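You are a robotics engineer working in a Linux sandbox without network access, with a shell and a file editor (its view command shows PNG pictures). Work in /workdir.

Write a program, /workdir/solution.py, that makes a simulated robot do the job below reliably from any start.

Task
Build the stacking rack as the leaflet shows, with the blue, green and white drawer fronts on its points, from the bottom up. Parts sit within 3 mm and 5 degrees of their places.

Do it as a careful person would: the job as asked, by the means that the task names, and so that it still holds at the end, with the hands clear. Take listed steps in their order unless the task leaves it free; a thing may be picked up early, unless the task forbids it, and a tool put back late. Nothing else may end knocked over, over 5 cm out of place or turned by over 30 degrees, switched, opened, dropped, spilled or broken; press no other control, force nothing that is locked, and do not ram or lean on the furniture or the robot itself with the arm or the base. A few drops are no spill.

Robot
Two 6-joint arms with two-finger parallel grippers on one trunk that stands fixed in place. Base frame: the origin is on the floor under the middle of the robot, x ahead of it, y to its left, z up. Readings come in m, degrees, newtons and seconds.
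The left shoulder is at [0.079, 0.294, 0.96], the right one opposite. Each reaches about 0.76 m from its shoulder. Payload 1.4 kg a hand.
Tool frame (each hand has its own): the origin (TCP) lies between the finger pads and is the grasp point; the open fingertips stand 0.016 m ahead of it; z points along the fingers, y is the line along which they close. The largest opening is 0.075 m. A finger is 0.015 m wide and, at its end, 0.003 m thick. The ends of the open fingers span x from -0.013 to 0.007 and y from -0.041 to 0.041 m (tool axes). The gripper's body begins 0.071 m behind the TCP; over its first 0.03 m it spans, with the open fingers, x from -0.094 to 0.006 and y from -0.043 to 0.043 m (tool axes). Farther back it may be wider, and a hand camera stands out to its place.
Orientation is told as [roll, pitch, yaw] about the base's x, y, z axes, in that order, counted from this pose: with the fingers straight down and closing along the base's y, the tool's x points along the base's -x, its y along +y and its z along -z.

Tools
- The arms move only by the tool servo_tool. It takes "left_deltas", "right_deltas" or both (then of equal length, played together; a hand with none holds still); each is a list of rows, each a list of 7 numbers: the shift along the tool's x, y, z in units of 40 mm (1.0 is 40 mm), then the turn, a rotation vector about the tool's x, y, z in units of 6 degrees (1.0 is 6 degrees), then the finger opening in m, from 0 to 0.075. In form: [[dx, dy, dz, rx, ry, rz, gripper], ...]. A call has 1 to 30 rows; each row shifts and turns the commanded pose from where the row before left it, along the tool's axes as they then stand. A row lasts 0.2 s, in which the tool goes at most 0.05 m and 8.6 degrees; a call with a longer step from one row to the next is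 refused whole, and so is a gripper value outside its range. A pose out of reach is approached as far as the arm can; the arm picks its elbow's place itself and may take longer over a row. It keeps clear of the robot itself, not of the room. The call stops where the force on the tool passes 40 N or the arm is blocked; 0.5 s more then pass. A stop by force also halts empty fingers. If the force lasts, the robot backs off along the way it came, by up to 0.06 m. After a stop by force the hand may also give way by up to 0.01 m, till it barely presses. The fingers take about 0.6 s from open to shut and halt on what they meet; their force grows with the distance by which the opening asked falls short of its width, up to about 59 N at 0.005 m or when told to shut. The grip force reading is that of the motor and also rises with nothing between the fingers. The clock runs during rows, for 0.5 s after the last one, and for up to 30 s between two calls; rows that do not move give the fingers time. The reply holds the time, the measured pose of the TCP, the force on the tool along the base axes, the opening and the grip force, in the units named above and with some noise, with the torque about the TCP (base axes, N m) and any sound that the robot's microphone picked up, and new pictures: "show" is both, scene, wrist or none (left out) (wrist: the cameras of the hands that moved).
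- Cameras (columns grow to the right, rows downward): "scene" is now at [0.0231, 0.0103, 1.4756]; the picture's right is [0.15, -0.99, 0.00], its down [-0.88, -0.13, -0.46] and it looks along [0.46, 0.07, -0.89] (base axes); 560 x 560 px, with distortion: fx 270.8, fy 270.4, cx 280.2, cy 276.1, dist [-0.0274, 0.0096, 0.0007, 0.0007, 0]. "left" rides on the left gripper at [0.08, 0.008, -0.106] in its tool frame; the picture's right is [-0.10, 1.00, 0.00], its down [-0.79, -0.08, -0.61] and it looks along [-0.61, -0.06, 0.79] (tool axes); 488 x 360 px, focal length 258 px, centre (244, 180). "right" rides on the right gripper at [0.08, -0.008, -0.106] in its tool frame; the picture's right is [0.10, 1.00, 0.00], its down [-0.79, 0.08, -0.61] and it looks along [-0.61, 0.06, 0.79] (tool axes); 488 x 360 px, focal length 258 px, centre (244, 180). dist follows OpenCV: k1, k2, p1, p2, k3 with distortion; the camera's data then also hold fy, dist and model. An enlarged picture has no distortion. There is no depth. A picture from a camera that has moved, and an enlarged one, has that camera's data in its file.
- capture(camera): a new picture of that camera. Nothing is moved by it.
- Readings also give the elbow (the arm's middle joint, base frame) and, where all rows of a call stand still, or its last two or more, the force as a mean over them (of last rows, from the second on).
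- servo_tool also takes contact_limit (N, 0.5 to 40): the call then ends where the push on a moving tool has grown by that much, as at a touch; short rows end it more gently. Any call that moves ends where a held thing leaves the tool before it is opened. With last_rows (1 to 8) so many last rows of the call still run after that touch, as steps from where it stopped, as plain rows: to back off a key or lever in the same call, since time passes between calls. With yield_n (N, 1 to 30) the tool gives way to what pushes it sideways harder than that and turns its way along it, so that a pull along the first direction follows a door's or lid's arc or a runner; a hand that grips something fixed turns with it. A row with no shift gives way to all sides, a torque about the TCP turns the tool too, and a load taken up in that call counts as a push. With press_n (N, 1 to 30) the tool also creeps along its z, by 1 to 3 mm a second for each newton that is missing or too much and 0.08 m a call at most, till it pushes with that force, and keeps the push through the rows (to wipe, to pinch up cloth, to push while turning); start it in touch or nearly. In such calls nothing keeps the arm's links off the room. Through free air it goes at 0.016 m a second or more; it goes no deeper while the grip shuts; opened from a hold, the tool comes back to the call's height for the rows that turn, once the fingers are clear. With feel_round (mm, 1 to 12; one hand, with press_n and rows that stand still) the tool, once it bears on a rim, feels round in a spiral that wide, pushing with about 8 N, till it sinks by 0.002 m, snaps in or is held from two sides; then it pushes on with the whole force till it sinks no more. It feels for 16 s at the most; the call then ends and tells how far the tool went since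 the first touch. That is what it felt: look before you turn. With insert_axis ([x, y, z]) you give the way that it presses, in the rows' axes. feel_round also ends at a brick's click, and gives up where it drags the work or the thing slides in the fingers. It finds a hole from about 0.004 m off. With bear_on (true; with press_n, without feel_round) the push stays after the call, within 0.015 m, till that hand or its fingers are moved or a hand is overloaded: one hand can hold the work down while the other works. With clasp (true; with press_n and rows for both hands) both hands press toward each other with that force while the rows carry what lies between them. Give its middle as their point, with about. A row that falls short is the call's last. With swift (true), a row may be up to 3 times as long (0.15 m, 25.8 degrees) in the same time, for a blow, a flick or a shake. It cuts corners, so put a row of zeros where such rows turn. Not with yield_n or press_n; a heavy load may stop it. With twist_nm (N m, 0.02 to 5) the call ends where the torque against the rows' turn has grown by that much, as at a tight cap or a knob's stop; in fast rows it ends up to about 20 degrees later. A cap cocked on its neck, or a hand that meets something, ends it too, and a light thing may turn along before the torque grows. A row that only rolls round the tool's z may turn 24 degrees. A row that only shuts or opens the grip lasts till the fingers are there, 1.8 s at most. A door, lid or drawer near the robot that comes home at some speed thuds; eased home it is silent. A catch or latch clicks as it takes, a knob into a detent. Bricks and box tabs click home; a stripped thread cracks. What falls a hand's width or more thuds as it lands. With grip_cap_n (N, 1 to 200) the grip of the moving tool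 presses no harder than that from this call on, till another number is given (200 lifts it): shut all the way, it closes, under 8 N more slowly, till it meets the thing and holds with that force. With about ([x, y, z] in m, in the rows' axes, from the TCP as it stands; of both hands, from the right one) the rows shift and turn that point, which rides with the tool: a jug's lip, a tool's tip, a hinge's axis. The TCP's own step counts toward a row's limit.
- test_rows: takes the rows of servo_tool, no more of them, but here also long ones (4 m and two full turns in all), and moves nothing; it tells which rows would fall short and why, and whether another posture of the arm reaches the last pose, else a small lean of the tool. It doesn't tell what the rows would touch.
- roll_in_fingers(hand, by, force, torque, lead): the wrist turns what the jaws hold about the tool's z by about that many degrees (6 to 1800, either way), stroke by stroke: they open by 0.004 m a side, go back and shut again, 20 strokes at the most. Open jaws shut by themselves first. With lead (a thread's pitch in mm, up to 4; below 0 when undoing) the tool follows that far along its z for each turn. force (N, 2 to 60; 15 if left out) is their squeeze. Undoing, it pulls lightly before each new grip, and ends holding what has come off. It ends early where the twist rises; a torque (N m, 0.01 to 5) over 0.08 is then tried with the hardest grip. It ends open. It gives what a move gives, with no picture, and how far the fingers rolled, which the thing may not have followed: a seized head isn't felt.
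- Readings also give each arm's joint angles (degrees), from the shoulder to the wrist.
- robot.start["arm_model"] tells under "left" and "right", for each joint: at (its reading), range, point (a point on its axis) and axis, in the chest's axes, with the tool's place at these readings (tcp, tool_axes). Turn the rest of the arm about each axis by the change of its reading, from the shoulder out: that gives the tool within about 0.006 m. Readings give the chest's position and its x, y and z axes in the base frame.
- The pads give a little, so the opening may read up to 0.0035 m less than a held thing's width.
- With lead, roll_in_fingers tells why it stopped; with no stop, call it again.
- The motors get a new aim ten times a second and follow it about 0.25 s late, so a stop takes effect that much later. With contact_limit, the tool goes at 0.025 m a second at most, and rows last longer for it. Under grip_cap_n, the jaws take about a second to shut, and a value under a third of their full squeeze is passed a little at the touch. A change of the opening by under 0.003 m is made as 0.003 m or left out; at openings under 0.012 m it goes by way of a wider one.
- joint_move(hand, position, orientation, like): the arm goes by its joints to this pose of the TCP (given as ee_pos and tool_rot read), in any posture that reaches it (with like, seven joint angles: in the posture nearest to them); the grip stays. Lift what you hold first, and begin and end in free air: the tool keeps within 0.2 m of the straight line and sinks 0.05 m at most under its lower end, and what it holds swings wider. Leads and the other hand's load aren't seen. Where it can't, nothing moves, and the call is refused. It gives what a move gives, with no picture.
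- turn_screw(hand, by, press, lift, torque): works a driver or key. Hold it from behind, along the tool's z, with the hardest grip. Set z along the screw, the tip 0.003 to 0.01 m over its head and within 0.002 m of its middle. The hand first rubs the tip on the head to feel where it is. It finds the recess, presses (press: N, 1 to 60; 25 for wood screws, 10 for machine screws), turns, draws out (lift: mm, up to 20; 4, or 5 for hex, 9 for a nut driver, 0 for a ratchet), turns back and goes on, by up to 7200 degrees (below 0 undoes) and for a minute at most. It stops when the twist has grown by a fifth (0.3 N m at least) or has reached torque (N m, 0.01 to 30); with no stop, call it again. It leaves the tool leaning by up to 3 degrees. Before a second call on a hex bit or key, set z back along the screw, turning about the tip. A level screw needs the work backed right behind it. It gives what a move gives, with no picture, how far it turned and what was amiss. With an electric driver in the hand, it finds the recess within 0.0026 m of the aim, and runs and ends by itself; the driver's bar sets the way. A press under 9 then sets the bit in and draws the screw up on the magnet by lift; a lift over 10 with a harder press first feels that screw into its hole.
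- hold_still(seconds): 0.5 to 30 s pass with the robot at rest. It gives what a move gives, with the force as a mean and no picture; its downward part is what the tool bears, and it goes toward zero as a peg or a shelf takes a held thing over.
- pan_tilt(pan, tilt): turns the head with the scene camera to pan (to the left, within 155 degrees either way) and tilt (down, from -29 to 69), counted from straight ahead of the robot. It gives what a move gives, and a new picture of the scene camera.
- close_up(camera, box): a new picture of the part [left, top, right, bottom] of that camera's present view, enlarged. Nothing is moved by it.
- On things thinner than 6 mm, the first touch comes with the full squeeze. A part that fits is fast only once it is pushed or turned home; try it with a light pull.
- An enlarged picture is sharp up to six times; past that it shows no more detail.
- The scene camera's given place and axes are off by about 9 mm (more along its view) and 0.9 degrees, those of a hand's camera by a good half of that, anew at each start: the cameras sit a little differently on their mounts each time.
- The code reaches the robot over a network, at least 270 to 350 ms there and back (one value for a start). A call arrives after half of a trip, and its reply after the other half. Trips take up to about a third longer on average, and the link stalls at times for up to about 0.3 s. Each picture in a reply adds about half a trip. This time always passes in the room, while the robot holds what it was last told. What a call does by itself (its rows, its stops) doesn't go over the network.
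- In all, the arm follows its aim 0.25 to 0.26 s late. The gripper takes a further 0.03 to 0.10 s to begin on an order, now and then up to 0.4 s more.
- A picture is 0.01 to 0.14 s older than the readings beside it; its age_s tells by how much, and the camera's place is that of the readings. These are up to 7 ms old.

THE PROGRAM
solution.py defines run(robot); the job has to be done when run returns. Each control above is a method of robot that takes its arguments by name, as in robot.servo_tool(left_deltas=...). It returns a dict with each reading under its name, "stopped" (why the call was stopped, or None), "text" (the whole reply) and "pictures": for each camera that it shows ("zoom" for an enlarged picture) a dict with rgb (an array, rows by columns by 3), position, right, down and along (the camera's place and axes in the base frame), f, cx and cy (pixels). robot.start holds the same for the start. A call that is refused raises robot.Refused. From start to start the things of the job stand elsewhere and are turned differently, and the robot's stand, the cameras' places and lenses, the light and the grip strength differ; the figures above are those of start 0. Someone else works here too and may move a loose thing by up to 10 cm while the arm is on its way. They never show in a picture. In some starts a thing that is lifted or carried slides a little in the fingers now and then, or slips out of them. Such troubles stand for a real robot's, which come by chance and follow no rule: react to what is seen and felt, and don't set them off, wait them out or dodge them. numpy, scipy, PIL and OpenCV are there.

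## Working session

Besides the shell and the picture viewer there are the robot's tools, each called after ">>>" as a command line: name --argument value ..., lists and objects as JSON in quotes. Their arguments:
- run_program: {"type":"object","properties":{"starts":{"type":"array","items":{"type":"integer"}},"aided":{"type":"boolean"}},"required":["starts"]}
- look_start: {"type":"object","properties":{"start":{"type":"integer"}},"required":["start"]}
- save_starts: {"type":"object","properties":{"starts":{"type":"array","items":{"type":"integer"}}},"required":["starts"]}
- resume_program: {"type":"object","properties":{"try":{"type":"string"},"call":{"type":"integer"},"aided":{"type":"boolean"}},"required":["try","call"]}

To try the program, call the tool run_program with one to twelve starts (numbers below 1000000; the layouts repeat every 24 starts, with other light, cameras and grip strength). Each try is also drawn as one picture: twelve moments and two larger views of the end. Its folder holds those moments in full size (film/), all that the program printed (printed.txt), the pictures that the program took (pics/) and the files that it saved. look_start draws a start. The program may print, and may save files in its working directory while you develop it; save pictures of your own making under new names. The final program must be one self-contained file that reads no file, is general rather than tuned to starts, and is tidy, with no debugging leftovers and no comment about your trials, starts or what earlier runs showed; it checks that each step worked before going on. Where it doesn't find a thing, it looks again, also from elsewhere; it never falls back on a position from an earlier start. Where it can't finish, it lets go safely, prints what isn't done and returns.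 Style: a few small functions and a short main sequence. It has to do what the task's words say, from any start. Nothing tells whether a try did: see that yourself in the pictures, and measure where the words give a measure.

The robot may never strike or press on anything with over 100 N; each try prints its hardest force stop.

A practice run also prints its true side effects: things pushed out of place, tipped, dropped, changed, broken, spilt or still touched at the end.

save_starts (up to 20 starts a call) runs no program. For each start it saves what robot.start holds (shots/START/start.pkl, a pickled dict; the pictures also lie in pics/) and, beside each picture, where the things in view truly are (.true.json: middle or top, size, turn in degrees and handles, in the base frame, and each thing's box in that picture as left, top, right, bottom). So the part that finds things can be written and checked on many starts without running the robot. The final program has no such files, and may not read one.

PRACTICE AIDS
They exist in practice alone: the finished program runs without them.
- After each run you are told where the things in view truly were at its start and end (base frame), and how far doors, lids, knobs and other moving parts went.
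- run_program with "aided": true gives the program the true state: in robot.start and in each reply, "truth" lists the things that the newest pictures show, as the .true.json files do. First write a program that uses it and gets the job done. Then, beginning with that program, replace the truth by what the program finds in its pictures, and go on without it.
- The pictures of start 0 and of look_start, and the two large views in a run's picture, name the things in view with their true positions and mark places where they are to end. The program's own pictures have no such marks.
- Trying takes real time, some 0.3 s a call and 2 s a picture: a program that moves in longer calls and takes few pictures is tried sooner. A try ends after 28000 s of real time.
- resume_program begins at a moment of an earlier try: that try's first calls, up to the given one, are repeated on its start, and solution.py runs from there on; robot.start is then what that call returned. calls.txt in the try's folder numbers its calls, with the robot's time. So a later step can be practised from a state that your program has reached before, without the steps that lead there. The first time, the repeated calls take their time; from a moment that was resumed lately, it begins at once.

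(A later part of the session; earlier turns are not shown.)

```bash
cd /workdir/dev; cat lg.sh; ./lg.sh 040_start39 335 495 170 | head -150
```

```text
#!/bin/bash
# lg.sh RUN from to [width]: compact log
awk -F'[][]' -v a=$2 -v b=$3 '$2>=a && $2<=b' /workdir/runs/$1/dev.log | sed 's/inhand/ih/; s/  */ /g' | cut -c1-${4:-150}
[337] see cam0.4mm/0.13 po19:0.90 ra7:0.94 gr2:0.96 *po15:0.88
[337] misfit 0.2 -0.4
[337] == fit done 12
[337] >> clasp left po19 cost 0.7 skew 0 pitch 54 at [ 0.63 -0.11 0.74] grip [ 0. 0. 50.] head -30 t=753
[339] see cam1.9mm/0.32 *po19:0.82
[340] see cam1.7mm/0.39 ra7:0.94 *po19:0.81
[341] see cam1.0mm/0.13 ra7:0.96 *po19:0.90
[342] see cam0.2mm/0.09 ra7:0.96 *po19:0.85
[346] see cam1.1mm/0.18 ra7:0.95 *po19:0.87 ih [-1. -0.4 0. -0.8 0.3 0.3]
[346] >> put po19 [0.46 0.41 0.84] t=774
[348] see cam1.0mm/0.49 gr2:0.82 bl1:0.87 ra9:0.90 po14:0.85 po17:0.83 po15:0.92 po18:0.95 ra8:0.84 ti4:0.97 *po19:0.81 ih [ 0.4 -0.2 0.1 -0.2 -0.3 0. ]
[349] see cam0.7mm/0.18 ra8:0.84 bl1:0.94 gr2:0.87 po14:0.90 ra9:0.90 po17:0.88 ra10:0.80 po15:0.84 po18:0.77 ti4:0.94 po13:0.74 *po19:0.89 ih [-0.1 0. -0. -0. -0. 0. ]
[349] misfit 2.5 19.9
[350] see cam0.4mm/0.03 gr2:0.88 bl1:0.91 ra8:0.82 ra9:0.90 po14:0.88 po17:0.83 ra10:0.82 po15:0.85 po18:0.89 ti4:0.93 po13:0.87 *po19:0.88 ih [ 0.1 -0. 0.1 -0. -0.1 0. ]
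[350] misfit 1.4 23.3
[351] see cam0.4mm/0.12 gr2:0.88 bl1:0.90 ra8:0.83 ra9:0.91 po14:0.89 po17:0.85 ra10:0.83 po15:0.87 po18:0.90 ti4:0.94 po13:0.70 po12:0.95 *po19:0.87 ih [ 0. -0. 0. -0. -
[351] misfit 0.4 22.8
[352] see cam0.4mm/0.10 gr2:0.86 ra8:0.81 bl1:0.91 po14:0.89 ra9:0.90 ra10:0.82 po17:0.89 ti4:0.95 po15:0.88 ba0:0.71 po12:0.95 po13:0.90 po18:0.94 *po19:0.86 ih [ 0.1 -0
[352] misfit 0.6 0.1
[352] >> release width 20.7 t=794
[355] see cam1.0mm/0.22 gr2:0.87 ra9:0.88 bl1:0.89 po14:0.82 po17:0.83 po15:0.86 ra8:0.88 ti4:0.93 po13:0.76 *po19:0.82
[355] misfit 0.4 0.0
[355] == fit done 13
[356] >> clasp right po16 cost 0.6 skew 0 pitch 54 at [ 0.54 -0.24 0.74] grip [ 0. 0. 50.] head -15 t=806
[358] see cam12.1mm/2.34 *po16:0.66
[359] see cam4.4mm/1.40 *po16:0.62
[360] see cam4.2mm/2.72 *po16:0.75
[361] see cam0.6mm/1.00 *po16:0.86
[362] see cam0.6mm/0.18 *po16:0.84
[366] see cam0.2mm/0.02 *po16:0.89 ih [ 0.6 0.2 -0. 0.6 -0.9 -0.3]
[366] >> put po16 [0.4 0.26 0.84] t=832
[368] see cam6.2mm/0.52 gr2:0.23 po19:0.11 po15:0.40 po18:0.39 po17:0.53 wh3:0.07 ra8:0.11 ra11:0.38 po14:0.50 *po16:0.82 ih [ 0.3 -0.2 0.1 0. 0. -0. ]
[368] !! Trouble: the base is not where it was expected.
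[370] >> put po16 [0.52 0.1 0.74] t=843
[372] see cam3.3mm/0.88 ra10:0.36 ra9:0.43 ra7:0.26 bl1:0.54 po14:0.56 po12:0.53 gr2:0.75 ba0:0.23 po18:0.61 ra8:0.45 po13:0.48 po17:0.54 *po16:0.83 ih [-0.2 0.1 -0.3 0.1
[373] see cam4.5mm/1.03 bl1:0.42 ra7:0.23 po14:0.32 ra10:0.49 ba0:0.08 ra8:0.31 ra9:0.35 po12:0.44 po17:0.50 po18:0.11 gr2:0.61 ra11:0.28 *po16:0.84 ih [ 0.3 -0.2 -0.1 -0
[373] misfit 5.8 19.5
[374] see cam1.6mm/0.37 bl1:0.55 ra7:0.27 po14:0.39 ra10:0.48 ra8:0.47 ba0:0.10 ra9:0.20 po12:0.11 po18:0.09 po17:0.42 gr2:0.34 ra11:0.76 *po16:0.89 ih [ 0.2 -0.1 0.1 -0.
[374] misfit 1.8 19.5
[375] see cam0.7mm/0.10 ra7:0.32 bl1:0.55 po14:0.40 ra10:0.52 ba0:0.12 po12:0.54 ra9:0.15 ra8:0.09 po18:0.20 gr2:0.41 ra11:0.69 *po16:0.83 ih [-0.4 0.1 -0.1 0. 0. -0. ]
[375] misfit 11.2 13.6
[375] misfit 11.2 13.6
[377] see cam1.1mm/0.25 bl1:0.57 ra7:0.24 po14:0.49 ra10:0.45 ra8:0.52 ba0:0.09 ra9:0.27 po12:0.21 po18:0.35 gr2:0.37 ra11:0.72 po17:0.13 *po16:0.83 ih [ 0.1 -0. 0.2 -0. 
[379] see cam1.1mm/0.25 ra10:0.41 ra7:0.27 ra9:0.38 po14:0.38 ba0:0.14 bl1:0.56 po12:0.58 gr2:0.35 po18:0.56 ra8:0.63 *po16:0.84 ih [-0.1 0. -0.2 -0. 0. -0. ]
[380] see cam1.6mm/0.20 bl1:0.36 ra7:0.20 po14:0.43 ra10:0.42 ra8:0.45 ba0:0.05 ra9:0.24 po12:0.55 po18:0.22 po17:0.27 gr2:0.44 *po16:0.85 ih [ 0.3 -0.2 0. -0. -0.1 0. ]
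[380] misfit 1.9 20.0
[381] see cam1.0mm/0.27 ra7:0.34 po14:0.32 bl1:0.47 ra10:0.55 ba0:0.15 po12:0.57 ra9:0.21 ra8:0.14 po18:0.19 gr2:0.38 ra11:0.67 po17:0.21 *po16:0.81 ih [-0.3 0. -0.1 -0. 
[381] misfit 12.1 13.1
[381] misfit 12.1 13.1
[383] see cam0.8mm/0.13 bl1:0.58 ra7:0.29 po14:0.38 ra10:0.48 ba0:0.11 ra9:0.39 po12:0.46 ra8:0.28 po18:0.40 ra11:0.54 gr2:0.37 *po16:0.83 ih [ 0.3 -0.1 0.1 -0.1 -0.1 0. 
[385] see cam1.7mm/0.26 ra10:0.41 ra9:0.43 ra7:0.26 po14:0.41 po12:0.55 ba0:0.15 bl1:0.37 gr2:0.58 ra8:0.69 po18:0.42 *po16:0.85 ih [-0.1 0. -0. 0. 0.1 -0. ]
[386] see cam1.7mm/0.43 bl1:0.54 ra7:0.26 po14:0.41 ra10:0.41 ra8:0.40 ba0:0.09 ra9:0.14 po12:0.19 po18:0.11 po17:0.21 gr2:0.28 *po16:0.84 ih [ 0.1 -0.1 0.1 -0. -0.1 0. ]
[386] misfit 2.3 20.7
[387] see cam0.9mm/0.07 bl1:0.60 ra7:0.35 po14:0.24 ra10:0.45 ba0:0.04 po12:0.35 ra9:0.28 ra8:0.14 po18:0.11 gr2:0.23 ra11:0.48 po17:0.04 *po16:0.84 ih [-0.4 0.1 -0. 0. 0
[387] misfit 11.8 15.6
[387] misfit 11.8 15.6
[389] see cam0.7mm/0.32 bl1:0.41 ra7:0.33 po14:0.16 ra10:0.52 ba0:0.08 ra9:0.31 po12:0.30 ra8:0.21 po18:0.13 gr2:0.11 ra11:0.79 po17:0.59 *po16:0.84 ih [ 0.2 -0.1 -0.1 -0
[391] see cam0.8mm/0.15 ra7:0.25 ra10:0.43 ra9:0.35 po14:0.36 bl1:0.36 ba0:0.07 po12:0.55 po18:0.31 ra8:0.52 gr2:0.33 po17:0.34 *po16:0.87 ih [-0.1 0. 0. 0. 0.1 -0. ]
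[392] see cam1.4mm/0.38 bl1:0.57 ra7:0.28 po14:0.39 ra10:0.46 ra8:0.52 ba0:0.12 ra9:0.29 po12:0.16 po18:0.16 po17:0.39 gr2:0.31 *po16:0.89 ih [ 0.1 -0.1 0. -0. 0. 0. ]
[392] misfit 1.0 19.5
[393] see cam1.4mm/0.26 ra7:0.31 po14:0.39 bl1:0.49 ra10:0.58 ba0:0.15 ra9:0.18 po12:0.45 ra8:0.18 po18:0.25 gr2:0.45 ra11:0.70 *po16:0.82 ih [-0.4 0.1 -0. -0. 0.1 -0. ]
[393] misfit 10.8 12.9
[393] misfit 10.8 12.9
[395] see cam1.3mm/0.29 bl1:0.61 ra7:0.27 po14:0.34 ra10:0.49 ba0:0.08 ra8:0.57 ra9:0.29 po12:0.31 po18:0.36 ra11:0.59 gr2:0.33 po17:0.10 *po16:0.82 ih [ 0.1 -0. 0. -0.1 
[397] see cam0.9mm/0.30 ra10:0.41 ra7:0.25 ra9:0.44 po14:0.40 ba0:0.11 po12:0.56 bl1:0.50 po18:0.49 ra8:0.56 gr2:0.23 po17:0.46 *po16:0.86 ih [-0. 0. -0. -0. 0. -0.]
[398] see cam1.5mm/0.39 bl1:0.53 ra7:0.28 po14:0.36 ra10:0.47 ra8:0.23 ba0:0.06 ra9:0.20 po12:0.21 po18:0.07 po17:0.31 gr2:0.31 *po16:0.87 ih [ 0.2 -0.1 -0. -0. -0. 0.1]
[398] misfit 1.3 19.9
[399] see cam1.7mm/0.34 ra7:0.34 bl1:0.65 po14:0.36 ra10:0.45 ba0:0.09 po12:0.28 ra9:0.25 ra8:0.39 po18:0.09 gr2:0.21 ra11:0.63 po17:0.46 *po16:0.82 ih [-0.2 0.1 0.1 0. 0
[399] misfit 12.6 15.9
[399] misfit 12.6 15.9
[401] see cam1.4mm/0.40 bl1:0.53 ra7:0.31 po14:0.36 ra10:0.49 po12:0.26 ba0:0.16 ra9:0.26 ra8:0.12 po18:0.06 gr2:0.18 ra11:0.57 po13:0.43 *po16:0.80 ih [-0.1 0. -0. -0. 0
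[403] see cam0.7mm/0.14 ra10:0.45 ra7:0.24 ra9:0.36 po14:0.46 bl1:0.42 po12:0.50 ba0:0.11 po18:0.42 ra8:0.48 gr2:0.31 *po16:0.87 ih [-0.1 0.1 0.1 0. 0. -0. ]
[404] see cam1.4mm/0.26 bl1:0.59 ra7:0.28 po14:0.35 ra10:0.50 ra8:0.51 ba0:0.12 ra9:0.32 po12:0.19 po18:0.41 ra11:0.61 po17:0.36 gr2:0.53 *po16:0.85 ih [ 0.3 -0.2 0.1 -0.
[404] misfit 1.2 18.4
[405] see cam1.0mm/0.09 ra7:0.31 po14:0.33 bl1:0.61 ra10:0.50 ba0:0.15 ra9:0.18 po12:0.49 ra8:0.20 po18:0.09 gr2:0.38 ra11:0.71 *po16:0.83 ih [-0.4 0.1 -0.1 -0. 0.1 -0. ]
[405] misfit 10.7 13.4
[405] misfit 10.7 13.4
[407] see cam1.5mm/0.23 bl1:0.60 ra7:0.28 po14:0.43 ra10:0.40 ra8:0.51 ra9:0.20 ba0:0.11 po12:0.27 po18:0.34 gr2:0.45 *po16:0.83 ih [ 0.3 -0.1 0.2 -0.1 -0.1 0. ]
[407] !! Trouble: the post does not go home.
[409] >> put po16 [0.52 0.1 0.74] t=925
[411] see cam2.9mm/0.27 ra9:0.36 ra10:0.42 ra7:0.29 gr2:0.61 po12:0.54 po14:0.17 bl1:0.55 ba0:0.11 po13:0.16 po18:0.33 po19:0.14 *po16:0.87 ih [ 0.1 -0.1 -0.2 -0.1 -0. 0.
[412] see cam1.5mm/0.17 ra7:0.28 bl1:0.44 po14:0.34 ra8:0.36 ra10:0.44 ra9:0.19 po12:0.40 ba0:0.02 po18:0.35 gr2:0.68 po13:0.67 *po16:0.85 ih [ 0. 0. 0.2 0. 0. -0. ]
[412] misfit 0.6 21.9
[413] see cam0.4mm/0.12 bl1:0.60 ra7:0.35 po14:0.37 ra8:0.46 ra10:0.51 ra9:0.32 po12:0.37 ba0:0.03 po18:0.32 gr2:0.65 *po16:0.83 ih [ 0.2 -0.1 0.1 -0. -0.1 0. ]
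[413] misfit 1.6 18.1
[414] see cam1.8mm/0.22 bl1:0.55 ra7:0.29 po14:0.30 ra10:0.46 po12:0.36 ba0:0.13 ra9:0.17 ra8:0.36 gr2:0.60 po18:0.11 ra11:0.41 po13:0.37 *po16:0.82 ih [-0.2 0. -0.1 0. 0
[414] misfit 13.3 16.2
[414] misfit 13.3 16.2
[416] see cam1.3mm/0.24 bl1:0.67 ra7:0.34 po14:0.29 po12:0.30 ra10:0.45 ra9:0.31 ba0:0.16 ra8:0.23 gr2:0.57 po13:0.51 po18:0.07 ra11:0.44 *po16:0.83 ih [-0.1 0. -0. -0. 0
[418] see cam1.4mm/0.19 ra7:0.28 ra9:0.47 ra10:0.37 po14:0.41 po12:0.45 bl1:0.59 ba0:0.03 po18:0.26 ra8:0.52 gr2:0.35 po13:0.25 *po16:0.88 ih [-0.1 0. 0. 0. -0. -0. ]
[419] see cam1.5mm/0.35 bl1:0.61 ra7:0.29 po14:0.41 ra8:0.50 ra10:0.36 ra9:0.25 po12:0.18 ba0:0.04 po18:0.29 gr2:0.41 *po16:0.86 ih [ 0.4 -0.1 0.2 -0. -0.1 0. ]
[419] misfit 2.7 20.5
[420] see cam0.9mm/0.11 bl1:0.55 ra7:0.28 po14:0.30 ra10:0.44 po12:0.26 ra9:0.18 ba0:0.10 ra8:0.42 gr2:0.59 po18:0.18 po13:0.47 ra11:0.43 *po16:0.83 ih [-0.2 0. -0.1 0. 0
[420] misfit 15.0 16.2
[420] misfit 15.0 16.2
[422] see cam0.9mm/0.29 bl1:0.58 ra7:0.27 po14:0.25 po12:0.27 ra10:0.47 ra9:0.32 ba0:0.10 ra8:0.21 gr2:0.54 po13:0.48 po18:0.14 ra11:0.53 *po16:0.84 ih [-0.2 0. 0. 0. 0.1
[424] see cam0.9mm/0.22 ra10:0.39 ra7:0.28 ra9:0.43 po14:0.31 po12:0.42 bl1:0.22 ba0:0.05 po18:0.45 po13:0.53 ra8:0.56 gr2:0.56 *po16:0.85 ih [-0.1 0. -0. 0. 0.1 -0. ]
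[425] see cam1.7mm/0.36 bl1:0.63 ra7:0.31 po14:0.42 ra8:0.51 ra10:0.41 ra9:0.23 po12:0.15 ba0:0.00 po18:0.28 gr2:0.55 *po16:0.84 ih [ 0.3 -0.1 0.1 -0. -0.1 0. ]
[425] misfit 2.7 19.8
[426] see cam1.4mm/0.11 ra7:0.34 bl1:0.50 po14:0.23 ra10:0.47 po12:0.40 ba0:0.13 ra9:0.19 gr2:0.44 ra8:0.19 po13:0.44 po18:0.09 ra11:0.54 *po16:0.82 ih [-0.1 -0. -0.2 -0.
[426] misfit 14.2 14.5
[426] misfit 14.2 14.5
[428] see cam0.5mm/0.16 bl1:0.60 ra7:0.32 po14:0.31 ra10:0.46 po12:0.38 ba0:0.09 ra9:0.19 ra8:0.18 gr2:0.44 po13:0.50 po18:0.04 ra11:0.39 *po16:0.82 ih [-0.1 0. 0. -0. 0.
[430] see cam1.5mm/0.37 ra10:0.39 ra7:0.26 ra9:0.42 po14:0.42 po12:0.53 bl1:0.47 ba0:0.08 ra8:0.58 po18:0.41 gr2:0.60 po13:0.32 *po16:0.85 ih [-0.1 0. -0. 0. 0. -0. ]
[431] see cam1.0mm/0.26 bl1:0.63 ra7:0.32 po14:0.33 ra8:0.49 ra10:0.46 ra9:0.29 po12:0.22 ba0:0.00 po18:0.24 gr2:0.65 po13:0.43 *po16:0.84 ih [ 0.3 -0.1 0.1 -0. -0.1 0. ]
[431] misfit 0.9 19.3
[432] see cam2.3mm/0.28 ra7:0.36 bl1:0.48 po14:0.41 ra10:0.45 po12:0.25 ba0:0.02 ra9:0.19 ra8:0.37 gr2:0.62 po18:0.11 ra11:0.47 po13:0.42 *po16:0.81 ih [-0.1 0. -0.1 0. 0
[432] misfit 14.1 16.5
[432] misfit 14.1 16.5
[434] see cam1.6mm/0.41 bl1:0.62 ra7:0.33 po12:0.27 po14:0.38 ra10:0.47 ra9:0.29 ba0:0.02 ra8:0.18 po13:0.32 gr2:0.53 po18:0.08 ra11:0.64 *po16:0.82 ih [-0.3 0.1 -0.1 0. 
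[436] see cam1.3mm/0.34 ra10:0.38 ra7:0.30 ra9:0.46 po14:0.39 po12:0.50 bl1:0.44 ba0:0.12 ra8:0.53 po18:0.46 gr2:0.54 po13:0.36 *po16:0.85 ih [ 0. -0. 0. 0. 0. -0.]
[437] see cam1.6mm/0.37 bl1:0.63 ra7:0.32 po14:0.41 ra8:0.48 ra10:0.39 ra9:0.26 po12:0.15 ba0:0.00 po18:0.26 gr2:0.51 *po16:0.85 ih [ 0.4 -0.1 0.1 -0. -0.1 0. ]
[437] misfit 2.2 19.8
[438] see cam1.8mm/0.15 ra7:0.34 bl1:0.55 po14:0.32 ra10:0.47 po12:0.26 ra9:0.13 ba0:0.11 ra8:0.39 gr2:0.66 po18:0.08 ra11:0.41 po13:0.55 *po16:0.83 ih [-0.1 0. -0.1 0. 0
[438] misfit 14.0 16.4
[438] misfit 14.0 16.4
[440] see cam1.5mm/0.39 bl1:0.62 ra7:0.26 po14:0.25 po12:0.25 ra10:0.47 ra9:0.29 ba0:0.10 ra8:0.12 gr2:0.56 po18:0.03 po13:0.32 ra11:0.57 *po16:0.83 ih [-0.1 0. -0. 0. 0.
[442] see cam0.8mm/0.09 ra10:0.44 ra7:0.28 ra9:0.38 po14:0.37 po12:0.55 bl1:0.49 ba0:0.05 po18:0.36 ra8:0.58 gr2:0.54 po13:0.28 *po16:0.88 ih [-0.1 0.1 0. 0.1 0.1 -0. ]
[443] see cam1.1mm/0.27 bl1:0.58 ra7:0.30 po14:0.41 ra8:0.54 ra10:0.40 ra9:0.25 po12:0.19 ba0:0.00 po18:0.27 gr2:0.54 *po16:0.86 ih [ 0.3 -0.1 0.1 -0. -0.1 0. ]
[443] misfit 2.6 20.8
[444] see cam1.8mm/0.39 ra7:0.34 bl1:0.58 po14:0.29 ra10:0.45 po12:0.31 ra9:0.21 ba0:0.10 gr2:0.57 ra8:0.49 po18:0.09 ra11:0.60 po13:0.31 *po16:0.83 ih [-0.1 0. -0. 0. 0.
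[444] misfit 15.2 16.4
[444] misfit 15.2 16.4
[446] see cam1.5mm/0.23 bl1:0.54 ra7:0.30 po14:0.33 po12:0.38 ra10:0.43 ra9:0.19 ba0:0.10 ra8:0.43 gr2:0.58 po13:0.41 po18:0.10 ra11:0.56 *po16:0.85 ih [-0.1 0. 0. 0. 0. 
[446] !! Trouble: the post does not go home.
[448] >> put po16 [0.51 0.1 0.74] t=1005
[450] see cam0.0mm/0.19 ra10:0.46 ra7:0.25 ra9:0.32 po14:0.28 ba0:0.15 bl1:0.42 po12:0.33 po18:0.39 ra8:0.51 gr2:0.69 po17:0.29 *po16:0.88 ih [-0.1 0. -0.1 0. 0.1 -0. ]
[451] see cam1.6mm/0.39 bl1:0.61 ra7:0.27 po14:0.39 ra10:0.56 ra8:0.54 ba0:0.10 ra9:0.24 po17:0.15 po18:0.33 po12:0.13 gr2:0.53 *po16:0.86 ih [ 0.3 -0.1 0.1 -0. -0. 0. ]
[451] misfit 1.4 19.4
[452] see cam1.6mm/0.26 bl1:0.58 ra7:0.32 po14:0.34 ra10:0.44 ba0:0.06 ra9:0.18 ra8:0.38 po12:0.22 po17:0.30 gr2:0.61 po18:0.12 ra11:0.61 *po16:0.83 ih [-0.3 0.1 -0. 0.1 
[452] misfit 13.1 16.5
[452] misfit 13.1 16.5
[454] see cam1.3mm/0.26 bl1:0.68 ra7:0.31 po14:0.31 ra10:0.50 ba0:0.06 ra9:0.28 po12:0.43 ra8:0.30 po18:0.08 gr2:0.51 po17:0.38 ra11:0.47 *po16:0.79 ih [-0.2 0.1 -0.1 0.1
[456] see cam1.6mm/0.25 ra10:0.44 ra9:0.40 ra7:0.22 po14:0.17 ba0:0.17 bl1:0.57 po12:0.64 po18:0.48 ra8:0.56 po17:0.50 gr2:0.69 *po16:0.86 ih [ 0. 0. -0. 0. 0.1 -0. ]
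[457] see cam1.8mm/0.43 bl1:0.61 ra7:0.29 po14:0.18 ra10:0.53 ba0:0.07 ra8:0.55 ra9:0.39 po12:0.35 po17:0.52 po18:0.42 gr2:0.44 *po16:0.86 ih [ 0.3 -0.1 0.1 -0.1 -0.1 0. 
[457] misfit 2.7 18.8
[458] see cam1.4mm/0.36 bl1:0.65 ra7:0.35 po14:0.31 ra10:0.50 ba0:0.12 ra9:0.16 po12:0.37 ra8:0.47 po17:0.37 gr2:0.57 po18:0.06 ra11:0.52 *po16:0.83 ih [-0.3 0.1 -0. 0. 0
[458] misfit 12.5 16.1
[458] misfit 12.5 16.1
[460] see cam1.1mm/0.20 bl1:0.68 ra7:0.30 po14:0.25 ra10:0.50 ba0:0.07 ra9:0.29 po12:0.39 ra8:0.34 po17:0.14 po18:0.13 gr2:0.63 ra11:0.49 *po16:0.81 ih [-0.2 0.1 -0. 0.1 
[462] see cam1.6mm/0.22 ra10:0.43 ra9:0.32 ra7:0.23 po14:0.23 ba0:0.16 bl1:0.64 po12:0.69 po18:0.43 ra8:0.58 po17:0.53 gr2:0.64 *po16:0.88 ih [ 0. 0. 0. 0.1 0. -0. ]
[463] see cam0.4mm/0.38 bl1:0.63 ra7:0.33 po14:0.21 ra10:0.47 ra8:0.52 ba0:0.06 ra9:0.33 po12:0.48 po18:0.31 po17:0.34 gr2:0.46 *po16:0.83 ih [ 0.3 -0.1 0.1 -0. -0.1 0. ]
[463] misfit 0.2 18.8
[464] see cam1.8mm/0.50 bl1:0.59 ra7:0.34 po14:0.37 ra10:0.45 ba0:0.05 ra9:0.21 ra8:0.65 po12:0.32 po17:0.15 gr2:0.59 po18:0.07 ra11:0.66 *po16:0.85 ih [-0.1 0. 0. -0.1 -
[464] misfit 13.2 16.0
[464] misfit 13.2 16.0
[466] see cam0.8mm/0.20 bl1:0.44 ra7:0.36 po14:0.40 ra10:0.37 ba0:0.08 ra9:0.31 po12:0.21 ra8:0.53 po17:0.48 gr2:0.50 po18:0.03 ra11:0.67 *po16:0.83 ih [-0.2 0. -0. 0. 0.
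[468] see cam0.6mm/0.26 ra7:0.26 ra9:0.35 ra10:0.47 po14:0.17 bl1:0.56 ba0:0.12 po12:0.57 po18:0.38 ra8:0.60 po17:0.58 gr2:0.60 *po16:0.89 ih [ 0.1 0. 0. 0. 0. -0. ]
[469] see cam0.8mm/0.25 bl1:0.60 ra7:0.30 po14:0.28 ra10:0.52 ba0:0.13 ra8:0.51 ra9:0.34 po17:0.47 po18:0.26 po12:0.53 gr2:0.44 *po16:0.85 ih [ 0.3 -0.1 0.1 -0. -0. 0. ]
[469] misfit 2.1 17.9
```

```bash
cd /workdir; cat src/c_filter.py src/d_vision.py src/e_world.py
```

```text
# ---------------------------------------------------------------- what is known, and how well

class Belief:
    """The shared covariance of all unknowns; each unknown owns six numbers of it."""

    def __init__(self):
        self.cov = np.zeros((0, 0))
        self.unknowns = []

    def add(self, unknown, cov):
        unknown.belief, unknown.slot = self, slice(len(self.cov), len(self.cov) + 6)
        self.unknowns.append(unknown)
        self.cov = np.pad(self.cov, (0, 6))
        self.loosen(unknown, cov)

    def loosen(self, unknown, cov, keep=1.0):
        """Keeps a share of what was known of the unknown, and adds doubt."""
        self.cov[unknown.slot] *= keep
        self.cov[:, unknown.slot] *= keep
        self.cov[unknown.slot, unknown.slot] += cov

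    def fuse(self, jacobian, information, pull):
        cross = self.cov @ jacobian.T
        gain = cross @ np.linalg.inv(np.eye(6) + information @ jacobian @ cross)
        self.cov -= gain @ information @ cross.T
        self.cov = (self.cov + self.cov.T) / 2
        for unknown in self.unknowns:
            unknown.correct(gain[unknown.slot] @ pull)


class Angles:
    """Six unknown joint errors."""

    def __init__(self, belief, cov):
        self.value = np.zeros(6)
        belief.add(self, cov)

    def correct(self, step):
        self.value = self.value + step


class Frame:
    """An unknown pose, given in its parent's axes."""

    def __init__(self, belief, parent, local, cov):
        self.parent, self.local = parent, local
        belief.add(self, cov)

    def correct(self, step):
        if step.any():
            self.local = self.local @ from_step(step)

    def pose(self):
        return self.parent.pose() @ self.local if self.parent else self.local

    def jacobian(self):
        """How the unknowns move this frame."""
        out = self.parent.jacobian() if self.parent else np.zeros((6, len(self.belief.cov)))
        out[:, self.slot] += adjoint(self.pose())
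        return out

    def carry(self, cov, axes):
        """A covariance that is given at another pose, in this frame's own terms."""
        move = adjoint(invert(self.pose()) @ axes)
        return move @ cov @ move.T

    def attach(self, parent, pose, cov, axes):
        self.parent, self.local = parent, invert(parent.pose()) @ pose
        self.belief.loosen(self, self.carry(cov, axes), keep=0.0)


class Part(Frame):
    """A part of the rack. It is loose, held by an arm, or fitted on the base for a step.

    The parent of a loose part is the table only if it lies flat on that; else it is the base.
    """

    def __init__(self, table, name):
        super().__init__(table.belief, table, np.eye(4), np.zeros((6, 6)))
        self.name, self.kind = name, name.split()[-1]
        self.shape = SHAPES[self.kind]
        self.found, self.step, self.misses, self.laid = False, None, 0, False

    def placed(self):
        return self.shape, self.pose()

    def planned(self):
        """The same, but a fitted part counts as right in its seat; the fingers can nudge it that far."""
        return self.shape, self.parent.pose() @ self.step.seat if self.step else self.pose()

    def ends(self, pose):
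        return apply(pose, np.outer([-0.8, 0.8], X) * self.shape.solids[0, 3])

    def tipped(self):
        return bool(self.pose()[2, 2] < 0.5)

    def lost(self):
        return not self.step and (self.misses > 1 or not self.found)

    def slides(self):
        """Whether it lies on something with no pin or finger to hold it."""
        return type(self.parent) in (Frame, Part) and (self.kind == 'front' or not self.step)

    def doubt(self, cov):
        """A covariance that is given in upright axes, in the part's own terms."""
        return self.carry(cov, upright(self.pose()))


class Solids:
    """The solids of some shapes, at their poses."""

    def __init__(self, placed):
        rows = [(pose, row) for shape, pose in placed for row in shape.solids]
        self.poses = np.array([pose @ shift(*row[:3]) for pose, row in rows]).reshape(-1, 4, 4)
        self.sizes = np.array([row[3:] for _, row in rows]).reshape(-1, 4)

    def distance(self, points, limit):
        """Signed distance from each point to the nearest solid, up to the limit."""
        flat = points.reshape(-1, 3)
        best = np.full(len(flat), limit)
        for pose, size in zip(self.poses, self.sizes):
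            reach = np.abs(pose[:3, :3]) @ (size[:3] + size[3] * (X + Y)) + limit
            near = np.flatnonzero(np.abs(flat[:, 2] - pose[2, 3]) < reach[2])
            near = near[(np.abs(flat[near, :2] - pose[:2, 3]) < reach[:2]).all(1)]
            if len(near):
                x, y, z = (np.abs((flat[near] - pose[:3, 3]) @ pose[:3, :3]) - size[:3]).T
                best[near] = np.minimum(best[near], corner_distance(corner_distance(x, y) - size[3], z))
        return best.reshape(points.shape[:-1])

    def hide(self, eye, points):
        """Which points lie behind a solid, as seen from the eye."""
        hidden = np.zeros(len(points), bool)
        for pose, size in zip(self.poses, self.sizes):
            start, rays = (eye - pose[:3, 3]) @ pose[:3, :3], (points - eye) @ pose[:3, :3] + 1e-12
            half = size[:3] + size[3] * (X + Y) - 0.8 * MM
            a, b = (-half - start) / rays, (half - start) / rays
            enter, leave = np.minimum(a, b).max(1).clip(0), np.maximum(a, b).min(1).clip(None, 1)
            hit = enter < leave
            if size[3] and hit.any():
                nearest = np.clip(-(rays[:, :2] @ start[:2]) / norm(rays[:, :2]) ** 2, enter, leave)
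                hit &= norm(start[:2] + nearest[:, None] * rays[:, :2]) < half[0]
            hidden |= hit
        return hidden


def corner_distance(a, b):
    return np.hypot(np.maximum(a, 0), np.maximum(b, 0)) + np.minimum(np.maximum(a, b), 0)


# ---------------------------------------------------------------- matching edges

class View:
    """A pinhole picture and the frame of the camera that took it."""

    def __init__(self, picture, camera):
        self.rgb, self.camera, self.f = np.ascontiguousarray(picture['rgb']), camera, picture['f']
        self.centre = np.array([picture['cx'], picture['cy']]) - 0.5
        self.size = np.array(self.rgb.shape[1::-1])
        sample = self.rgb[::4, ::4]
        mix = np.array([[1, 1, 1], [3, 0, -3], [-2, 4, -2]]) / (3 * np.median(sample[sample > 0]))
        self.colour = cv2.transform(self.rgb.astype(np.float32), mix.astype(np.float32))
        self.faint, self.gaps = self.find_edges()

    def find_edges(self):
        """The contrast that counts as an edge, and for eight directions the way to the nearest one."""
        smooth = cv2.GaussianBlur(self.colour, (0, 0), 0.8)
        dx, dy = (cv2.Sobel(smooth, -1, *order, scale=1 / 8) for order in ((1, 0), (0, 1)))
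        xx, yy, xy = (np.einsum('ijk,ijk->ij', a, b) for a, b in ((dx, dx), (dy, dy), (dx, dy)))
        strength, angle = np.sqrt(xx + yy), np.arctan2(2 * xy, xx - yy) / 2
        faint = max(0.012, 2.2 * float(np.percentile(strength[::3, ::3][strength[::3, ::3] > 0], 35)))
        gradient = [(np.minimum(strength / faint, 200) * 100 * f(angle)).astype(np.int16) for f in (np.cos, np.sin)]
        ridge = cv2.Canny(*gradient, 100, 160, L2gradient=True) > 0
        gaps = []
        for direction in np.arange(8) * np.pi / 8:
            along = ridge.copy()
            along[ridge] = np.abs(np.cos(angle[ridge] - direction)) > 0.92
            gap = cv2.distanceTransform((~along).astype(np.uint8), cv2.DIST_L2, 3)
            gaps.append(np.minimum(4 * gap, 255).astype(np.uint8))
        return faint, np.array(gaps)

    def project(self, local):
        """Pixels of points that are given in the camera's axes."""
        return local[..., :2] / np.maximum(local[..., 2:], 1e-3) * self.f + self.centre

    def shows(self, pixels, border=4):
        return ((pixels > border) & (pixels < self.size - 1 - border)).all(-1)

    def outline(self, shape, pose, solids, balls):
        """Points and tangents, in the shape's axes, of its edges that this view should show."""
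        eye = self.camera.pose()
        points, tangents, normal_a, normal_b, radius = np.split(shape.edges, [3, 6, 9, 12], 1)
        sight = (invert(pose) @ eye)[:3, 3] - points
        offsets = radius * unit(np.cross(tangents, sight))
        points, normals = points + offsets, np.array([normal_a, normal_b])
        widths = (normals * sight).sum(-1) * self.f * 10 * MM / norm(sight) ** 2
        keep = np.where(radius[:, 0], ((normals * offsets).sum(-1) >= 0).all(0), widths.max(0) > 2)
        keep &= ~((widths > 0.4) & (widths < 2)).any(0)
        keep &= norm(np.cross(tangents, unit(sight))) > 0.3
        world = apply(pose, points)
        keep &= self.shows(self.project(apply(invert(eye), world)))
        keep[keep] = ~solids.hide(eye[:3, 3], world[keep])
        if keep.any() and len(balls):
            rays, offsets = world[keep] - eye[:3, 3], balls[:, :3] - eye[:3, 3]
            nearest = np.clip(rays @ offsets.T / norm(rays)[:, None] ** 2, 0, 1)
            keep[keep] = (norm(nearest[..., None] * rays[:, None] - offsets) > balls[:, 3] + 2 * MM).all(1)
        return points[keep], tangents[keep]

    def linearise(self, pose, points, tangents):
        """Pixels, edge normals, and how a small motion of the pose moves the pixels."""
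        relative = invert(self.camera.pose()) @ pose
        local = apply(relative, points)
        lens = np.zeros((len(points), 2, 3))
        lens[:, 0, 0] = lens[:, 1, 1] = 1
        lens[:, :, 2] = -local[:, :2] / local[:, 2:]
        lens = lens * (self.f / local[:, 2, None, None]) @ relative[:3, :3]
        normals = unit(np.einsum('ijk,ik->ij', lens, tangents))[:, ::-1] * [1, -1]
        return self.project(local), normals, np.concatenate([lens, np.cross(points[:, None], lens)], 2)

    def search(self, pose, points, tangents, cov):
        """The motion of the pose, within the covariance, that best lays the points on edges."""
        every = 1 + len(points) // 120
        pixels, normals, slopes = self.linearise(pose, points[::every], tangents[::every])
        root = np.linalg.cholesky(cov + 1e-14 * np.eye(6))
        slopes = slopes @ root
        gram = np.einsum('ijk,ijl->kl', slopes, slopes) / len(slopes)
        reach = np.sqrt(np.trace(gram))
        if reach < 1.0:
            return np.zeros(6)
        directions = np.round(np.arctan2(normals[:, 1], normals[:, 0]) / np.pi * 8).astype(int) % 8
        random = np.random.default_rng(0)
        tries = random.standard_normal((int(np.clip(200 * reach, 300, 3000)), 6)) * 1.2
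        tries[0] = 0
        for blur in np.geomspace(max(reach / 3, 1.2), 1.0, 2 + int(1.5 * np.log2(reach))):
            moved = (pixels + 0.5).astype(np.float32) + (tries @ slopes.reshape(-1, 6).T).reshape(len(tries), -1, 2)
            u, v = (np.clip(moved[..., i], 0, self.size[i] - 1).astype(np.int32) for i in (0, 1))
            closeness = np.exp(-0.5 * (np.arange(256) / 4 / blur) ** 2)
            scores = closeness[self.gaps[directions, v, u]].mean(1) - 0.004 * norm(tries) ** 2
            best = tries[np.argsort(-scores)[:20]]
            scatter = np.linalg.cholesky(np.linalg.inv(4 * np.eye(6) + 4 * gram / blur ** 2))
            tries = np.r_[best, np.repeat(best, 20, 0) + random.standard_normal((400, 6)) @ scatter.T]
        return root @ best[0]

    def nearest_edges(self, pixels, normals, reach):
        """For each pixel, the way along its normal to the best edge; NaN where there is none."""
        steps = np.arange(-reach - 2.5, reach + 2.6, 0.5)
        spots = (pixels[:, None, None] + steps[:, None, None] * normals[:, None, None]
                 + np.array([-1.2, 0, 1.2])[:, None] * (normals[:, ::-1] * [1, -1])[:, None, None])
        spots = spots.reshape(len(pixels), -1, 2).astype(np.float32)
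        profile = cv2.remap(self.colour, spots, None, cv2.INTER_LINEAR, borderMode=cv2.BORDER_REPLICATE)
        profile = profile.reshape(len(pixels), len(steps), 3, 3).mean(2)
        slope = 2 * norm(gaussian_filter1d(profile, 1.4, axis=1, order=1))
        before, here, after = slope[:, :-2], slope[:, 1:-1], slope[:, 2:]
        peaks = (here > before) & (here >= after) & (here > self.faint) & (np.abs(steps[1:-1]) <= reach)
        ways = steps[1:-1] + 0.25 * (before - after) / np.minimum(before - 2 * here + after, -1e-9)
        best = (peaks * here * np.exp(-(steps[1:-1] / reach) ** 2)).argmax(1)
        return np.where(peaks.any(1), ways[np.arange(len(pixels)), best], np.nan)

    def fit(self, pose, points, tangents, cov, search_cov):
        """Fits the pose to the picture: the share of points on edges, the motion, and its evidence."""
        step = self.search(pose, points, tangents, search_cov)
        for reach, tolerance in ((3, 1.0), (2, 0.6), (2, 0.5)):
            pixels, normals, slopes = self.linearise(pose @ from_step(step), points, tangents)
            misses = self.nearest_edges(pixels, normals, reach)
            matched = np.isfinite(misses)
            slopes = np.einsum('ij,ijk->ik', normals, slopes)[matched]
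            wanted = misses[matched] + slopes @ step
            noise = (0.25 ** 2 + (norm(slopes[:, :3]) * 0.15 * MM) ** 2) * max(3, matched.sum() / 12)
            for _ in range(3):
                weights = 1 / noise / (1 + ((wanted - slopes @ step) / tolerance) ** 2)
                information, pull = (slopes.T * weights) @ slopes, (slopes.T * weights) @ wanted
                step = cov @ np.linalg.solve(np.eye(6) + information @ cov, pull)
        share = np.exp(-0.5 * (wanted - slopes @ step) ** 2).sum() / len(points)
        return share, step, information, pull


# ---------------------------------------------------------------- the table and what is on it

FRONTS = ['blue front', 'green front', 'white front']
STOCK = ['base', *FRONTS, *['tie'] * 2, *['rail'] * 6, *['post'] * 8]
NO_BALLS = np.zeros((0, 4))
BRUSHED = spread(1.8, 1.8, 0, 0, 0, 0.8)
DRIFT = np.diag((np.array([0.15, 0.15, 0.2, 0.25, 0.25, 0.25]) * DEG) ** 2)     # of the joints' errors with posture
SHOULDERS = np.array([[0.06, -0.3, 0.96], [0.06, 0.3, 0.96]])
CELL = 3 * MM
GRID = np.stack(np.meshgrid(np.arange(0.12, 0.98, CELL), np.arange(-0.75, 1.1, CELL), indexing='ij'), -1)


def cells(points):
    """Index of the grid cells under the points."""
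    index = np.round((points[..., :2] - GRID[0, 0]) / CELL).astype(int)
    return tuple(np.moveaxis(np.clip(index, 0, np.array(GRID.shape[:2]) - 1), -1, 0))


class World:
    """The parts, and the work of keeping their poses in step with the pictures."""

    def __init__(self):
        self.belief = Belief()
        self.table = Frame(self.belief, None, shift(z=0.74), spread(0, 0, 10, 0, 0, 0))
        self.parts = [Part(self.table, name) for name in STOCK]
        self.base = self.parts[0]
        self.inland = self.leeway = np.ones(GRID.shape[:2], np.float32)
        self.vacant = []

    def known(self, *but):
        return [part for part in self.parts if part.found and part not in but]

    def missing(self):
        return [part for part in self.parts if not part.found]

    def loose(self, *but):
        return [part for part in self.known(self.base, *but) if not part.step]

    def plate(self):
        """The rack's topmost plate: the base, or a front on it."""
        fronts = [part for part in self.known() if part.kind == 'front' and part.parent is self.base]
        return max((part for part in fronts if norm(part.local[:2, 3]) < 0.02),
                   key=lambda part: part.local[2, 3], default=self.base)

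    def covered(self, part):
        """Whether it is a front on the rack with a rail above it, so that it can be lifted only a little."""
        x, y, z = (invert(self.base.pose()) @ part.pose())[:3, 3]
        rails = [other.step.seat[2, 3] for other in self.known() if other.kind == 'rail' and other.step]
        return part.kind == 'front' and np.hypot(x, y) < 0.06 and z + 0.03 < max(rails, default=0)

    def levels(self):
        """Heights at which a fallen part may lie: the table's, and the rack's three topmost."""
        tops = {round(part.step.seat[2, 3] + 2 * part.shape.solids[0, 5], 3) for part in self.known() if part.step}
        return [0.0, *sorted({20 * MM, *tops})[-3:]]

    def levelled(self, pose):
        """The pose, laid flat on the table."""
        return self.table.pose() @ shift(*pose[:2, 3]) @ turn(2, bearing(pose[:, 0]))

    def mirage(self, pose):
        """Whether a part has been looked for there in vain, again and again."""
        return sum(norm((pose - place)[:2, 3]) < 0.015 for place in self.vacant) > 2

    def solids(self, *but):
        return Solids(part.placed() for part in self.known(*but))

    def clearance(self, balls, solids):
        """The gap around each ball: to the table, the solids, tall strange things and the robot's own body."""
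        centres, radii = balls[..., :3], balls[..., 3]
        height = centres[..., 2] - self.table.pose()[2, 3]
        strange = np.hypot(self.leeway[cells(centres)] - 8 * MM, np.maximum(height - 0.35, 0))
        body = norm(centres - np.clip(centres, *SHOULDERS)) - 0.105
        return np.min([height, strange, body, solids.distance(centres, 0.07)], 0) - radii

    def brush(self, balls):
        """Allows for a small shift of each part that the balls may have touched."""
        for part in filter(Part.slides, self.known(self.base)):
            if (Solids([part.placed()]).distance(balls[:, :3], 0.07) - balls[:, 3]).min() < 1.5 * MM:
                self.belief.loosen(part, part.doubt(BRUSHED))

    def relation(self, view, part):
        """Jacobian and covariance of the part's pose as the camera sees it."""
        jacobian = adjoint(invert(part.pose())) @ (part.jacobian() - view.camera.jacobian())
        return jacobian, jacobian @ self.belief.cov @ jacobian.T

    def register(self, view, outlines, unknown, doubt):
        """Aligns the given parts roughly, all at once. If that goes badly, the unknown may be off by the doubt."""
        if sum(len(points) for points, _ in outlines.values()) < 40:
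            return
        lead = min(outlines, key=lambda part: np.trace(self.relation(view, part)[1][:3, :3]))
        moves = {part: invert(lead.pose()) @ part.pose() for part in outlines}
        points = np.concatenate([apply(moves[part], outlines[part][0]) for part in outlines])
        tangents = np.concatenate([outlines[part][1] @ moves[part][:3, :3].T for part in outlines])
        every = 1 + len(points) // 400
        outline = lead.pose(), points[::every], tangents[::every]
        jacobian, cov = self.relation(view, lead)
        share, step = view.fit(*outline, cov, cov)[:2]
        if share < 0.8 and doubt.any():
            cov = cov + jacobian[:, unknown.slot] @ doubt @ jacobian[:, unknown.slot].T
            wide = view.fit(*outline, cov, cov)
            if wide[0] > max(share + 0.05, 0.55):
                self.belief.loosen(unknown, doubt)
                step = wide[1]
        slopes = view.linearise(*outline)[2]
        gram = np.einsum('ijk,ijl->kl', slopes, slopes) / len(slopes)
        self.belief.fuse(jacobian, gram, gram @ step)

    def align(self, view, part, outline, doubt=None):
        """Fits one part; if that goes badly, it is sought as far off as the doubt. Gives the share that matched."""
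        jacobian, cov = self.relation(view, part)
        share, _, information, pull = view.fit(part.pose(), *outline, cov, cov)
        if doubt is None and part.slides() and part is not self.base and len(outline[0]) >= 40:
            doubt = part.doubt(3 * BRUSHED)
        if doubt is not None and share < 0.88:
            wide = view.fit(part.pose(), *outline, cov + doubt, cov + doubt)
            if wide[0] > max(share + 0.08, 0.55):
                self.belief.loosen(part, doubt)
                share, _, information, pull = wide
        if share > 0.4:
            self.belief.fuse(jacobian, information, pull)
        return share

    def observe(self, view, balls=NO_BALLS, doubts=(), limit=0.5):
        """Updates everything from one picture. Gives the matched share of each part in sight."""
        def outlines(parts):
            solids = self.solids()
            drawn = {part: view.outline(*part.placed(), solids, balls) for part in parts}
            return {part: outline for part, outline in drawn.items() if len(outline[0]) >= 14}

        near = [part for part in self.known() if norm((part.pose() - view.camera.pose())[:3, 3]) < limit]
        resting = outlines(part for part in near if part.parent in (self.table, self.base))
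        rack = {part: outline for part, outline in resting.items() if part is self.base or not part.slides()}
        arm = view.camera.parent
        self.register(view, resting, *(arm.drift, 8 * DRIFT) if arm else (view.camera, 0 * DRIFT))
        self.register(view, rack, self.base, 3 * BRUSHED)
        seen = outlines(near)
        order = sorted(seen, key=lambda part: (part in doubts, -len(seen[part][0])))
        shares = {part: self.align(view, part, seen[part], dict(doubts).get(part)) for part in order}
        for part, share in shares.items():
            part.misses = 0 if share > 0.45 else part.misses + (share < 0.3 and len(seen[part][0]) >= 40)
        return shares
```

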